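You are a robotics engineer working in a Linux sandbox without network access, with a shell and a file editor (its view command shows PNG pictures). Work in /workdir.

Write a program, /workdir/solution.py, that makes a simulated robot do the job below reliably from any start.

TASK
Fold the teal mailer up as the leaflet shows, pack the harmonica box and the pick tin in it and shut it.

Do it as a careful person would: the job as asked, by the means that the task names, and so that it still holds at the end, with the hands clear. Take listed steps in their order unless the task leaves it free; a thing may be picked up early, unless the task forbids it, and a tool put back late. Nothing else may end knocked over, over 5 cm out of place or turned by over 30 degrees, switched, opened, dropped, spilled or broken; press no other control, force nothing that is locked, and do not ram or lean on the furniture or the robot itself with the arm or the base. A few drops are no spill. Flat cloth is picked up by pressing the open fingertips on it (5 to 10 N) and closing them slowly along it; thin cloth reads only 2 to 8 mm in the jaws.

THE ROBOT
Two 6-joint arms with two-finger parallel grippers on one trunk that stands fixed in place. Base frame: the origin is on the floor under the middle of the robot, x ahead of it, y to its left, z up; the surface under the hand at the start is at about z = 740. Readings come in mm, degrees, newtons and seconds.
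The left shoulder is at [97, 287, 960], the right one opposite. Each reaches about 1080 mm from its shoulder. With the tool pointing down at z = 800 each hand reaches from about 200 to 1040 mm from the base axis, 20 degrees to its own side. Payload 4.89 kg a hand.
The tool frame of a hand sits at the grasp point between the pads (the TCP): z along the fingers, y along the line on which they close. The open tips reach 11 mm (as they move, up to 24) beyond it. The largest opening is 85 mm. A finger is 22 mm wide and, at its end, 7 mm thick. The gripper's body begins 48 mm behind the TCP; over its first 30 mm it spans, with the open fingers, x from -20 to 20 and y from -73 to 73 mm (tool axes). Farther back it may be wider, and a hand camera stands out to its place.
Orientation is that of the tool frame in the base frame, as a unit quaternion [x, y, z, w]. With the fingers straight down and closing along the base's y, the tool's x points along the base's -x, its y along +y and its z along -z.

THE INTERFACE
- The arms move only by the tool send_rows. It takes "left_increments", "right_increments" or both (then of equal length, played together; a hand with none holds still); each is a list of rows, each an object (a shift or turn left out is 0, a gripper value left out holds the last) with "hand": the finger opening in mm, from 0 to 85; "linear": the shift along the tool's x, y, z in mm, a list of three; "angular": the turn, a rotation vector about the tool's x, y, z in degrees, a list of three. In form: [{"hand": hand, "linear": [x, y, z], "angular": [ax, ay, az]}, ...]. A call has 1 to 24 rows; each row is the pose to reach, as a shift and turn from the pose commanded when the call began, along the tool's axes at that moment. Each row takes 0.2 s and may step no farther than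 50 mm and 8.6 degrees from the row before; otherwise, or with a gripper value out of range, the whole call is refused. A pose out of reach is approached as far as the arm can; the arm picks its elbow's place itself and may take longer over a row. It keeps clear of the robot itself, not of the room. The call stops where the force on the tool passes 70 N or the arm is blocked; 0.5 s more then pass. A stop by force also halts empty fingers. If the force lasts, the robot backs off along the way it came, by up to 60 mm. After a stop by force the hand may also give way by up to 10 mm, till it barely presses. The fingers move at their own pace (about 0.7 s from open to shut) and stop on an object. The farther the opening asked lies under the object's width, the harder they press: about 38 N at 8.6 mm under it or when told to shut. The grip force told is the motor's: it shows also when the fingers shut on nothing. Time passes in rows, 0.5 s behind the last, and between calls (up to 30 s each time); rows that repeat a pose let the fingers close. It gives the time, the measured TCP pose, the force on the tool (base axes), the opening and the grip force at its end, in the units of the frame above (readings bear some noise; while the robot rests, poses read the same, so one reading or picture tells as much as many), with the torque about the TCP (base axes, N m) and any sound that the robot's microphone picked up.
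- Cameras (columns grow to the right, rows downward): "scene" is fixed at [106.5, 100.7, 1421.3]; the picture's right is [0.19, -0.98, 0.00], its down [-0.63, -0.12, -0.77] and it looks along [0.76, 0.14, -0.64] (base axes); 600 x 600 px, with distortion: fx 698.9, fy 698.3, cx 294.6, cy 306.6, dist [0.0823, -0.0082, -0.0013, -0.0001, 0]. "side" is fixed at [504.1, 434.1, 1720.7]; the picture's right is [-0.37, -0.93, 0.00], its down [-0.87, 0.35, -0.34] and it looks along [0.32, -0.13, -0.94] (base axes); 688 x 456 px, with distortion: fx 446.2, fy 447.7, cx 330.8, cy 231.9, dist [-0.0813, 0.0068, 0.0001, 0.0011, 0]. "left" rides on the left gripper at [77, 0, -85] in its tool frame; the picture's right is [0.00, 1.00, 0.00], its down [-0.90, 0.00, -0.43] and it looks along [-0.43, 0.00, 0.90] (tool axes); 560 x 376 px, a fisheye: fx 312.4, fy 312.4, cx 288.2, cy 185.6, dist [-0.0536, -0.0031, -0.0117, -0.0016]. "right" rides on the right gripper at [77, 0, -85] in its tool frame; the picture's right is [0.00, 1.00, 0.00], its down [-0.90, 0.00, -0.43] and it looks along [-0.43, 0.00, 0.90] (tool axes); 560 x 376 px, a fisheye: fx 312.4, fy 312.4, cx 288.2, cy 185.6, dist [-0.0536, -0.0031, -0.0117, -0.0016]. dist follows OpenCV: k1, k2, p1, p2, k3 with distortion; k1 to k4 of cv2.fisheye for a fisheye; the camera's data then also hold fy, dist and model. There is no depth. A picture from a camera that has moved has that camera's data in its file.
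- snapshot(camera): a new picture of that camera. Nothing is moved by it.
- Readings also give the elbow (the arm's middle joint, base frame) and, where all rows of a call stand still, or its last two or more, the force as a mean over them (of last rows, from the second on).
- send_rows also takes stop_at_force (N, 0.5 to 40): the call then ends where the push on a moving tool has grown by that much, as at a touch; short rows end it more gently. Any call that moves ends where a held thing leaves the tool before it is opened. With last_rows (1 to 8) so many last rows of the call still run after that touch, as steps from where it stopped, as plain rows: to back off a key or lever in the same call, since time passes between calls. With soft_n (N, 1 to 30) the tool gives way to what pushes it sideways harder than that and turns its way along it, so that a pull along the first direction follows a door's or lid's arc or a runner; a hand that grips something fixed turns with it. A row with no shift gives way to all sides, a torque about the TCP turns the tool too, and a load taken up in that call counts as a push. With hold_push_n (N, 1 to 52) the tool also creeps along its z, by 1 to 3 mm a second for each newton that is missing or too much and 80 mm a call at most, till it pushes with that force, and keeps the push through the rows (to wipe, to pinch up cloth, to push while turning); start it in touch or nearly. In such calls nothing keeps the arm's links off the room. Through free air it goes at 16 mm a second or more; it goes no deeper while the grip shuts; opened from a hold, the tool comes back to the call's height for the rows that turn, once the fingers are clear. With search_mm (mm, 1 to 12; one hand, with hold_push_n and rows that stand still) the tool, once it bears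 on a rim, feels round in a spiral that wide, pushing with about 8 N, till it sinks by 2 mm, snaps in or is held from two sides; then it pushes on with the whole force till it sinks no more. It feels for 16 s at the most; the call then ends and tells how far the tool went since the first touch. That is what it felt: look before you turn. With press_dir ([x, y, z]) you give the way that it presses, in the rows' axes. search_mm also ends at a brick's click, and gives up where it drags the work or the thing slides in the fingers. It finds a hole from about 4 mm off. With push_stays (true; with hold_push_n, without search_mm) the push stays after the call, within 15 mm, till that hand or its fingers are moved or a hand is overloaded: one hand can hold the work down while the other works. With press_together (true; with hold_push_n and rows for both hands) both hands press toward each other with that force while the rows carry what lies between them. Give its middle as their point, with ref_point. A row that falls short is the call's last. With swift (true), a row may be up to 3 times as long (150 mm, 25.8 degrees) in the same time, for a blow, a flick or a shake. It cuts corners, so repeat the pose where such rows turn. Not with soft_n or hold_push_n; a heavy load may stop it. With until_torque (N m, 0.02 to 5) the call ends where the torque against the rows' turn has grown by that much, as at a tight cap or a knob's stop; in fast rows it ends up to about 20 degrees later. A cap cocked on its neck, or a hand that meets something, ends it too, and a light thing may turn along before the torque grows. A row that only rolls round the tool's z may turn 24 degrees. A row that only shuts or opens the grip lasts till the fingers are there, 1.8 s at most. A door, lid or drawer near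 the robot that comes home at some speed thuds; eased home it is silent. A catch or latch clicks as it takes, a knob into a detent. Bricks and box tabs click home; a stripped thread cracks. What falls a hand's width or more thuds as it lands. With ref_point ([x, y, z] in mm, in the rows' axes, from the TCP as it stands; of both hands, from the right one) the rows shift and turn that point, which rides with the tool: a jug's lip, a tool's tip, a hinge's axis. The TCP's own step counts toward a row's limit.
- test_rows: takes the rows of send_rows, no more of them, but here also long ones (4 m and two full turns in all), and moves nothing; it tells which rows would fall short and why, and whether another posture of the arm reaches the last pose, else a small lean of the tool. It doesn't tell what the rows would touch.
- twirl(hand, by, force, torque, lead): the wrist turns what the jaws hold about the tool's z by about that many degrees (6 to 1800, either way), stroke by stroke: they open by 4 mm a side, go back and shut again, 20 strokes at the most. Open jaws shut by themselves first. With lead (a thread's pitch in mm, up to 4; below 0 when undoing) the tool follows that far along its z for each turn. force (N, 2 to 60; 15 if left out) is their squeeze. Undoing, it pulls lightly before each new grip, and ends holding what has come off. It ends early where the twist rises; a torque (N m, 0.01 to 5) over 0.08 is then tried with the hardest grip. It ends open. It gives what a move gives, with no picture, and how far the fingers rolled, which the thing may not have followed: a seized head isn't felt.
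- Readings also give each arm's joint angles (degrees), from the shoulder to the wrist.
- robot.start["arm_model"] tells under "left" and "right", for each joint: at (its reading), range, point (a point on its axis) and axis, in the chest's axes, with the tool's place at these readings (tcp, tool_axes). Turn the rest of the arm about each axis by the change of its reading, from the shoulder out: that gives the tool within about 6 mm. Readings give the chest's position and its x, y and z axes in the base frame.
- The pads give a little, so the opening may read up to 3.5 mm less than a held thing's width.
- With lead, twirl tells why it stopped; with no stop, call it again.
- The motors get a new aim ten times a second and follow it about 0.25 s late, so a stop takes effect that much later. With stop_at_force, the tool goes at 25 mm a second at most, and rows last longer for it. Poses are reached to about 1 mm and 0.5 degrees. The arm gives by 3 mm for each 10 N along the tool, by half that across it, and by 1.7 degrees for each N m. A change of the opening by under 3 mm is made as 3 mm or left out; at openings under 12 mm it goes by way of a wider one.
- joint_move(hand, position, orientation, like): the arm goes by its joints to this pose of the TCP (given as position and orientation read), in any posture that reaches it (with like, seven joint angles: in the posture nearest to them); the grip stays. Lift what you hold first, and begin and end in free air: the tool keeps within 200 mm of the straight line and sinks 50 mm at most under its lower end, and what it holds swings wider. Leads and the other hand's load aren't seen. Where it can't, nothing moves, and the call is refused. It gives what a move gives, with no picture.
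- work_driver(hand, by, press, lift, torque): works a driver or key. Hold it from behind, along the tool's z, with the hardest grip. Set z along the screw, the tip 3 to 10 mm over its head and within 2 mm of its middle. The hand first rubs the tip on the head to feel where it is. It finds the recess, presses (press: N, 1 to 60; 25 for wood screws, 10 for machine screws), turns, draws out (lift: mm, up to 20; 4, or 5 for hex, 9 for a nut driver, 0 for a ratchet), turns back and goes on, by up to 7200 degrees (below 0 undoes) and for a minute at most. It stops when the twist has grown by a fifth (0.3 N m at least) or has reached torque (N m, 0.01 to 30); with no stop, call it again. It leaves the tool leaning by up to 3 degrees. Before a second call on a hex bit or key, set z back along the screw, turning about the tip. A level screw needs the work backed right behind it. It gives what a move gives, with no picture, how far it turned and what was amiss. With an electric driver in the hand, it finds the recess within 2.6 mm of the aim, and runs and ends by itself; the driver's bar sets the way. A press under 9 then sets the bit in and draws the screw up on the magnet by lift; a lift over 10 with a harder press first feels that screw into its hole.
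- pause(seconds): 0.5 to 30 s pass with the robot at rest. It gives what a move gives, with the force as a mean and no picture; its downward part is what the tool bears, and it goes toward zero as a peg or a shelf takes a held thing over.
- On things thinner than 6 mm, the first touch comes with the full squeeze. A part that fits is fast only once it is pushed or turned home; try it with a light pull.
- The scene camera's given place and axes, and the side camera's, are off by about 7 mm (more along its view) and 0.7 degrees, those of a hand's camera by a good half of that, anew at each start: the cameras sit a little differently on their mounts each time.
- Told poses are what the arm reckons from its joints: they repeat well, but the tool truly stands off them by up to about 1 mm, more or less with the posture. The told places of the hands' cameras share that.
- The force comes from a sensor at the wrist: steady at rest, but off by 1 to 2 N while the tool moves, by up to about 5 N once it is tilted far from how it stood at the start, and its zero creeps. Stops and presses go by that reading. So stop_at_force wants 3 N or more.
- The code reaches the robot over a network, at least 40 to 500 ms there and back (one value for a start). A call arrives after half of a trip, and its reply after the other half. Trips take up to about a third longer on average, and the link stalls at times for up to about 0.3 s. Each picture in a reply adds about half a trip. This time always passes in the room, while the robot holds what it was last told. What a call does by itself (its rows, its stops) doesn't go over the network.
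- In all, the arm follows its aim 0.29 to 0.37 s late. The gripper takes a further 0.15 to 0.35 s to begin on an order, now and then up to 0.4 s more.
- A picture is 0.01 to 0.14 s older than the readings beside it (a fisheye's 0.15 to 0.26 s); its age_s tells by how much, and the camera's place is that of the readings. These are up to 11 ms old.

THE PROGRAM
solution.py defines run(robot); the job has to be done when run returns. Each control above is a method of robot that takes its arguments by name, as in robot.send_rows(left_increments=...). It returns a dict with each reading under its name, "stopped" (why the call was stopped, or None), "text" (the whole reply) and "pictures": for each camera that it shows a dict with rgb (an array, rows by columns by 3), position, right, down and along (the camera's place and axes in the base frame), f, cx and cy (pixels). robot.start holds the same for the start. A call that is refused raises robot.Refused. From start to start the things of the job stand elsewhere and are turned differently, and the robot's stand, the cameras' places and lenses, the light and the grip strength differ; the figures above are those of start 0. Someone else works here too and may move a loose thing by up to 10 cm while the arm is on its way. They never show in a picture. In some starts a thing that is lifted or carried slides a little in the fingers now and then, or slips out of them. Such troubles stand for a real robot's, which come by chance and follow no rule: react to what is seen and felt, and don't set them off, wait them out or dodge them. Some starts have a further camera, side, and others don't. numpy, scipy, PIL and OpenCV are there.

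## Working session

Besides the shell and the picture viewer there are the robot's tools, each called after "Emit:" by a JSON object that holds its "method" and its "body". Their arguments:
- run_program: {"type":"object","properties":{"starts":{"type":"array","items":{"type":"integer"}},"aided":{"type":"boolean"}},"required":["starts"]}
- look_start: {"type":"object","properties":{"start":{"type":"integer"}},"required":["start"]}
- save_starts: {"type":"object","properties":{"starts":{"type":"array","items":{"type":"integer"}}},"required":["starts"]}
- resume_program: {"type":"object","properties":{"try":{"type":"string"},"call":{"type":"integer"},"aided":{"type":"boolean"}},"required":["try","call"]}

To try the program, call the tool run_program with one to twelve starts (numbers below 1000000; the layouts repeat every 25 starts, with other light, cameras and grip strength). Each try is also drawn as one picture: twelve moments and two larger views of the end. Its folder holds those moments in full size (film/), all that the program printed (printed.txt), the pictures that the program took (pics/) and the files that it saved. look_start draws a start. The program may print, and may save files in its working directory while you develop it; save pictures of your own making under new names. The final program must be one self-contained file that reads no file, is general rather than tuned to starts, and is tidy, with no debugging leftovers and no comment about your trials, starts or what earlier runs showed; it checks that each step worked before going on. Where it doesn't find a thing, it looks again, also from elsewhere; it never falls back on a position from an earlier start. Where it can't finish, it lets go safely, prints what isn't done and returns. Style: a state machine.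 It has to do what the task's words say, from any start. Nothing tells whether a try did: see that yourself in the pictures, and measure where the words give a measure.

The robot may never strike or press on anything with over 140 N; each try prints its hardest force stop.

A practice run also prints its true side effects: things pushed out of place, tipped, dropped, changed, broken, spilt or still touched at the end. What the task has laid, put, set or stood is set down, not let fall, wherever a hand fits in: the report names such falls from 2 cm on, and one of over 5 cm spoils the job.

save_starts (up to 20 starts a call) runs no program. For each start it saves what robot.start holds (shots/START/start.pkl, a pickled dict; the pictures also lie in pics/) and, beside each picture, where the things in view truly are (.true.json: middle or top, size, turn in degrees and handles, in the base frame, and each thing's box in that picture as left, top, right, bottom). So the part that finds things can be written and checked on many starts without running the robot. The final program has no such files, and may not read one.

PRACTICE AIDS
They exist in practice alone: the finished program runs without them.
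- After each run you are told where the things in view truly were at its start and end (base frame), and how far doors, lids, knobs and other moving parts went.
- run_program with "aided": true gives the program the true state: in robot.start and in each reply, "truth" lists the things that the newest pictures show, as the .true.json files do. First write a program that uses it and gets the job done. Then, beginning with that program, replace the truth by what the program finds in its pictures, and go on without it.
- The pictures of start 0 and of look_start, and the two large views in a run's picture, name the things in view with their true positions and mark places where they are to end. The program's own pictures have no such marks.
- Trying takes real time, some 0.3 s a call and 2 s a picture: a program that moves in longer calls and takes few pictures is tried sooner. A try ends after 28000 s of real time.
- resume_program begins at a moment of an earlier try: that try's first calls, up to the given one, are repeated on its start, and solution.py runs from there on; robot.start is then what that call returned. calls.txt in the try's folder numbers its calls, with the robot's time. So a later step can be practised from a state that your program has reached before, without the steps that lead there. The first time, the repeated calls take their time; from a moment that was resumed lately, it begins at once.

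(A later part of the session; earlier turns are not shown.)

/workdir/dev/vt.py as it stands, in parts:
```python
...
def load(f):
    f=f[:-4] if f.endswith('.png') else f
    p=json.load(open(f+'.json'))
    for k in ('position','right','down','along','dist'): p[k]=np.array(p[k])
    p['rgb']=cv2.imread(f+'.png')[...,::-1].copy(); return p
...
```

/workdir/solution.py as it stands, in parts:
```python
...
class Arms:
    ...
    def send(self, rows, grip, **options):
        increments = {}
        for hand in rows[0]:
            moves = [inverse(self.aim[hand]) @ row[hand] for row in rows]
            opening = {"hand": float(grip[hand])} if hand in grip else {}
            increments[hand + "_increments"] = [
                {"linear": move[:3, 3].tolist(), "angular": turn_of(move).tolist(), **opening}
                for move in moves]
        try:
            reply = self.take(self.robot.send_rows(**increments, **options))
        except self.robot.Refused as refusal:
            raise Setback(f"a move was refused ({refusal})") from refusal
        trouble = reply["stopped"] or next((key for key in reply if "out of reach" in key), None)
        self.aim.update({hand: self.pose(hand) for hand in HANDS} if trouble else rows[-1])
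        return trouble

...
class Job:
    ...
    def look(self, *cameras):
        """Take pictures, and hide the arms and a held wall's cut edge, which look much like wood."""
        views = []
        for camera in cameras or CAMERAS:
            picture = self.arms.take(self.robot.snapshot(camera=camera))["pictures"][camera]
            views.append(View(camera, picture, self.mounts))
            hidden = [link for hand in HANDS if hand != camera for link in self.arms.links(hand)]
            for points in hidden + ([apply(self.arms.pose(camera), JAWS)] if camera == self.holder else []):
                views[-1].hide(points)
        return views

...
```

```bash
cd /workdir
python3 - <<'E'
import cv2,numpy as np,glob
ims=[]
for s in (424,426,427,428,430,434,436,437,439,441,443,444):
    d=f'runs/043_start{s}'; fs=sorted(glob.glob(d+'/pics/*_left.png')); r=sorted(glob.glob(d+'/pics/*_right.png'))
    a=cv2.resize(cv2.imread(fs[-4])[:300,110:450],(210,185),interpolation=cv2.INTER_AREA); b=cv2.resize(cv2.imread(r[-1])[:300,110:450],(210,185),interpolation=cv2.INTER_AREA)
    im=np.hstack([a,b]); cv2.putText(im,str(s),(5,20),0,0.7,(255,255,255),2); ims.append(im)
cv2.imwrite('tmp/a.png',np.vstack([np.hstack(ims[i:i+3]) for i in (0,3,6,9)]))
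E
for s in 424 439 444; do echo $s; ls runs/043_start$s/pics/*.png | tail -48 | xargs -n1 basename | sed 's/.png//' | tr '\n' ' '; echo; done; sed -n 205,268p runs/043_start424/calls.txt | sed 's/send_rows/m/;s/snapshot/S/' | tr '\n' ';'
```

```text
424
196_scene 199_right 204_scene 205_left 206_right 212_scene 213_left 214_right 215_right 216_left 217_scene 219_left 223_left 224_scene 227_left 232_scene 233_left 234_right 241_scene 242_left 243_right 244_left 249_left 250_scene 253_left 264_scene 265_left 266_right 267_left 272_left 273_scene 276_left 281_scene 282_left 283_right 289_scene 290_left 291_right 292_left 294_scene 295_left 296_right 309_scene 310_left 311_right 312_scene 313_left 314_right 
439
161_right 168_scene 169_left 170_right 184_scene 185_left 186_right 187_right 188_scene 190_right 191_scene 194_right 199_scene 200_left 201_right 207_scene 208_left 209_right 210_right 211_left 212_scene 214_left 218_left 219_scene 222_left 232_scene 233_left 234_right 235_left 240_left 241_scene 244_left 249_scene 250_left 251_right 257_scene 258_left 259_right 260_left 262_scene 263_left 264_right 277_scene 278_left 279_right 280_scene 281_left 282_right 
444
174_right 181_scene 182_left 183_right 196_scene 197_left 198_right 199_right 200_scene 202_right 203_scene 206_right 216_scene 217_left 218_right 219_right 224_right 225_scene 228_right 233_scene 234_left 235_right 241_scene 242_left 243_right 244_right 245_left 246_scene 248_left 252_left 253_scene 256_left 261_scene 262_left 263_right 270_scene 271_left 272_right 273_left 275_scene 276_left 277_right 290_scene 291_left 292_right 293_scene 294_left 295_right 
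205 352.9 s m;206 353.1 s S;207 353.4 s S;208 353.7 s S;209 355.5 s m;210 357.1 s m;211 358.1 s m;212 360.3 s m;213 361.6 s m;214 365.2 s m;215 365.4 s S;216 365.7 s S;217 366.0 s S;218 366.4 s S;219 367.6 s m;220 368.7 s m;221 369.9 s m;222 371.1 s m;223 371.2 s S;224 371.5 s S;225 373.8 s m;226 378.4 s m;227 378.7 s S;228 380.7 s m;229 383.7 s m;230 385.9 s m;231 387.4 s m;232 388.6 s m;233 389.6 s m;234 391.8 s m;235 393.0 s m;236 397.0 s m;237 397.2 s S;238 397.5 s S;239 397.8 s S;240 398.3 s S;241 399.4 s m;242 400.4 s m;243 401.6 s m;244 402.9 s m;245 403.0 s S;246 403.3 s S;247 405.6 s m;248 410.2 s m;249 410.4 s S;250 412.3 s m;251 415.3 s m;252 417.6 s m;253 418.8 s m;254 419.1 s S;255 419.4 s S;256 419.7 s S;257 425.3 s m;258 427.2 s m;259 429.2 s m;260 431.0 s m;261 433.4 s m;262 433.6 s S;263 433.9 s S;264 434.2 s S;265 434.6 s S;266 439.2 s m;267 439.4 s S;268 439.7 s S;
```

View /workdir/tmp/a.png

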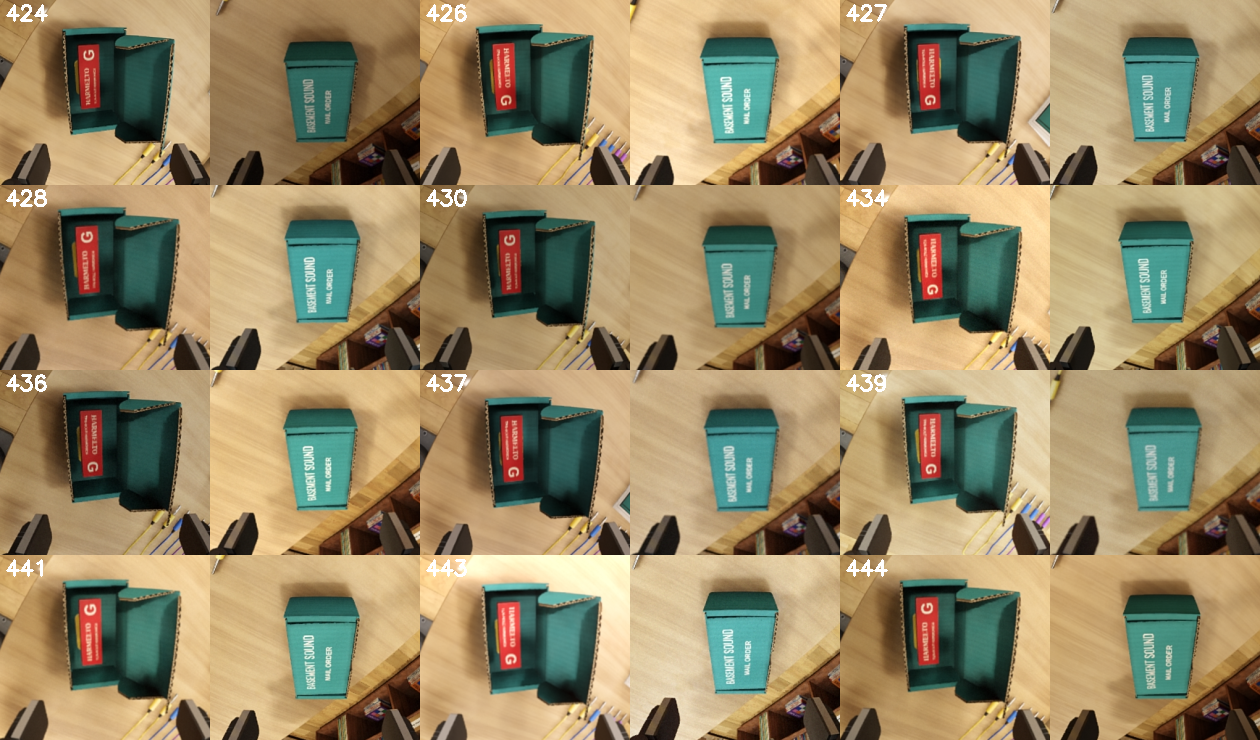

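```bash
cd /workdir; python3 - <<'E'
import cv2,numpy as np
R=[('424',('227_left','233_left','250_scene','253_left')),('424',('253_left','273_scene','276_left','282_left')),('439',('219_scene','222_left','241_scene','240_left')),('444',('203_scene','206_right','225_scene','224_right'))]
rows=[]
for s,ns in R:
    r=[]
    for n in ns:
        im=cv2.imread(f'runs/043_start{s}/pics/{n}.png'); im=cv2.resize(im,(310,250),interpolation=cv2.INTER_AREA); cv2.putText(im,s+' '+n,(5,18),0,0.55,(255,255,255),2); r.append(im)
    rows.append(np.hstack(r))
cv2.imwrite('tmp/a.png',np.vstack(rows))
E
cat runs/043_start424/printed.txt; cmp solution.py tmp/final_043.py && cmp solution.py runs/043_start424/solution.py && echo same; grep -n "#" solution.py | cut -c1-130
```

```text
pack item: the left hand has lost its hold
check packed: the harmonica box is not in the mailer
pack item: the left hand has lost its hold
check packed: the harmonica box is not in the mailer
The mailer is packed and shut.
same
9:# ---------------------------------------------------------------- geometry
10:# Lengths are in mm, angles in degrees; a pose is a 4 x 4 matrix.
87:# ---------------------------------------------------------------- the things
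88:# The mailer's frame sits under the middle of its floor: y runs toward the lid and x to the
89:# right. A side is +1 (right) or -1 (left). A fold's angle is 0 where the card is flat.
128:# A side flap has three creases. Once rolled over, it is either locked or springs back curled.
132:# The lid and its tuck flap: sprung open, or with the flap part or all of the way in.
218:# ---------------------------------------------------------------- vision
252:        # Overexposed wood runs out of red, which would make it look yellow. The items glare.
259:        # Shade makes a colour stronger and redder.
267:        # These measures are 0 on wood, lit or shaded, and rise with the colour's share of a pixel.
434:            if isinstance(thing, Item):  # an item's colour has to end where the item does
467:# ---------------------------------------------------------------- the arms
607:                # Fingers that lift off a surface end the call as a lost load does. Both hands
608:                # then take up their aims again, as the resting one may have had to press.
649:                middle[:3, :3] = pointing_down(0)  # the short way round may pass the wrist's limit
657:# ---------------------------------------------------------------- hand poses, in the mailer's frame
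788:# ---------------------------------------------------------------- the job
789:# Places on the table are given in the frame of its near edge: x along it, y into the table.
851:    # ---- looking
914:            # The pinch places the mailer better than the pictures do, except along the wall.
946:    # ---- handling
1054:    # ---- states
1191:            # A front wall that is not locked yet is eased back, so that the floor hangs level.
1215:            # A curled flap slips from under opening fingers, so these fetch it from outside.
1430:        # The press shifts the mailer, which looks like a gap until its place has been fitted anew.
```

View /workdir/tmp/a.png

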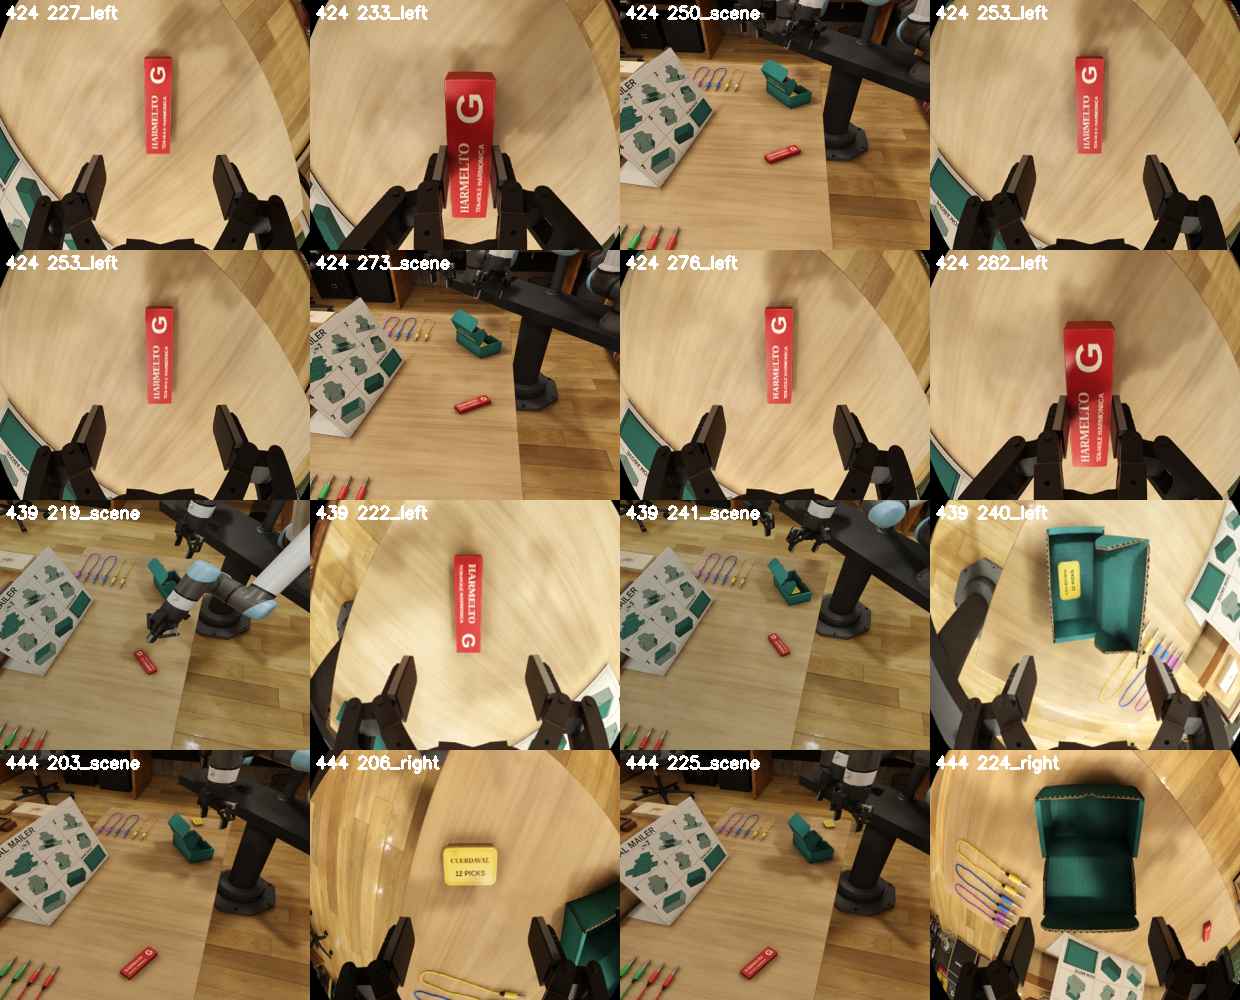

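```bash
cd /workdir; python3 - <<'E'
import json,numpy as np
for s,a,b in (('439','222_left','244_left'),('444','206_right','228_right'),('424','227_left','253_left'),('424','253_left','276_left')):
    p=[np.array(json.load(open(f'runs/043_start{s}/pics/{n}.json'))['position']) for n in (a,b)]
    print(s,a,b,'shift of the approach %.0f mm'%np.linalg.norm((p[0]-p[1])[:2]))
E
python3 -c "import ast;ast.parse(open('solution.py').read())"; grep -n -E "open\(|truth|pickle|json|sleep" solution.py; wc -l solution.py; cmp solution.py runs/043_start444/solution.py && echo "solution.py is the tested file"
```

```text
439 222_left 244_left shift of the approach 93 mm
444 206_right 228_right shift of the approach 55 mm
424 227_left 253_left shift of the approach 31 mm
424 253_left 276_left shift of the approach 2 mm
1441 solution.py
solution.py is the tested file
```

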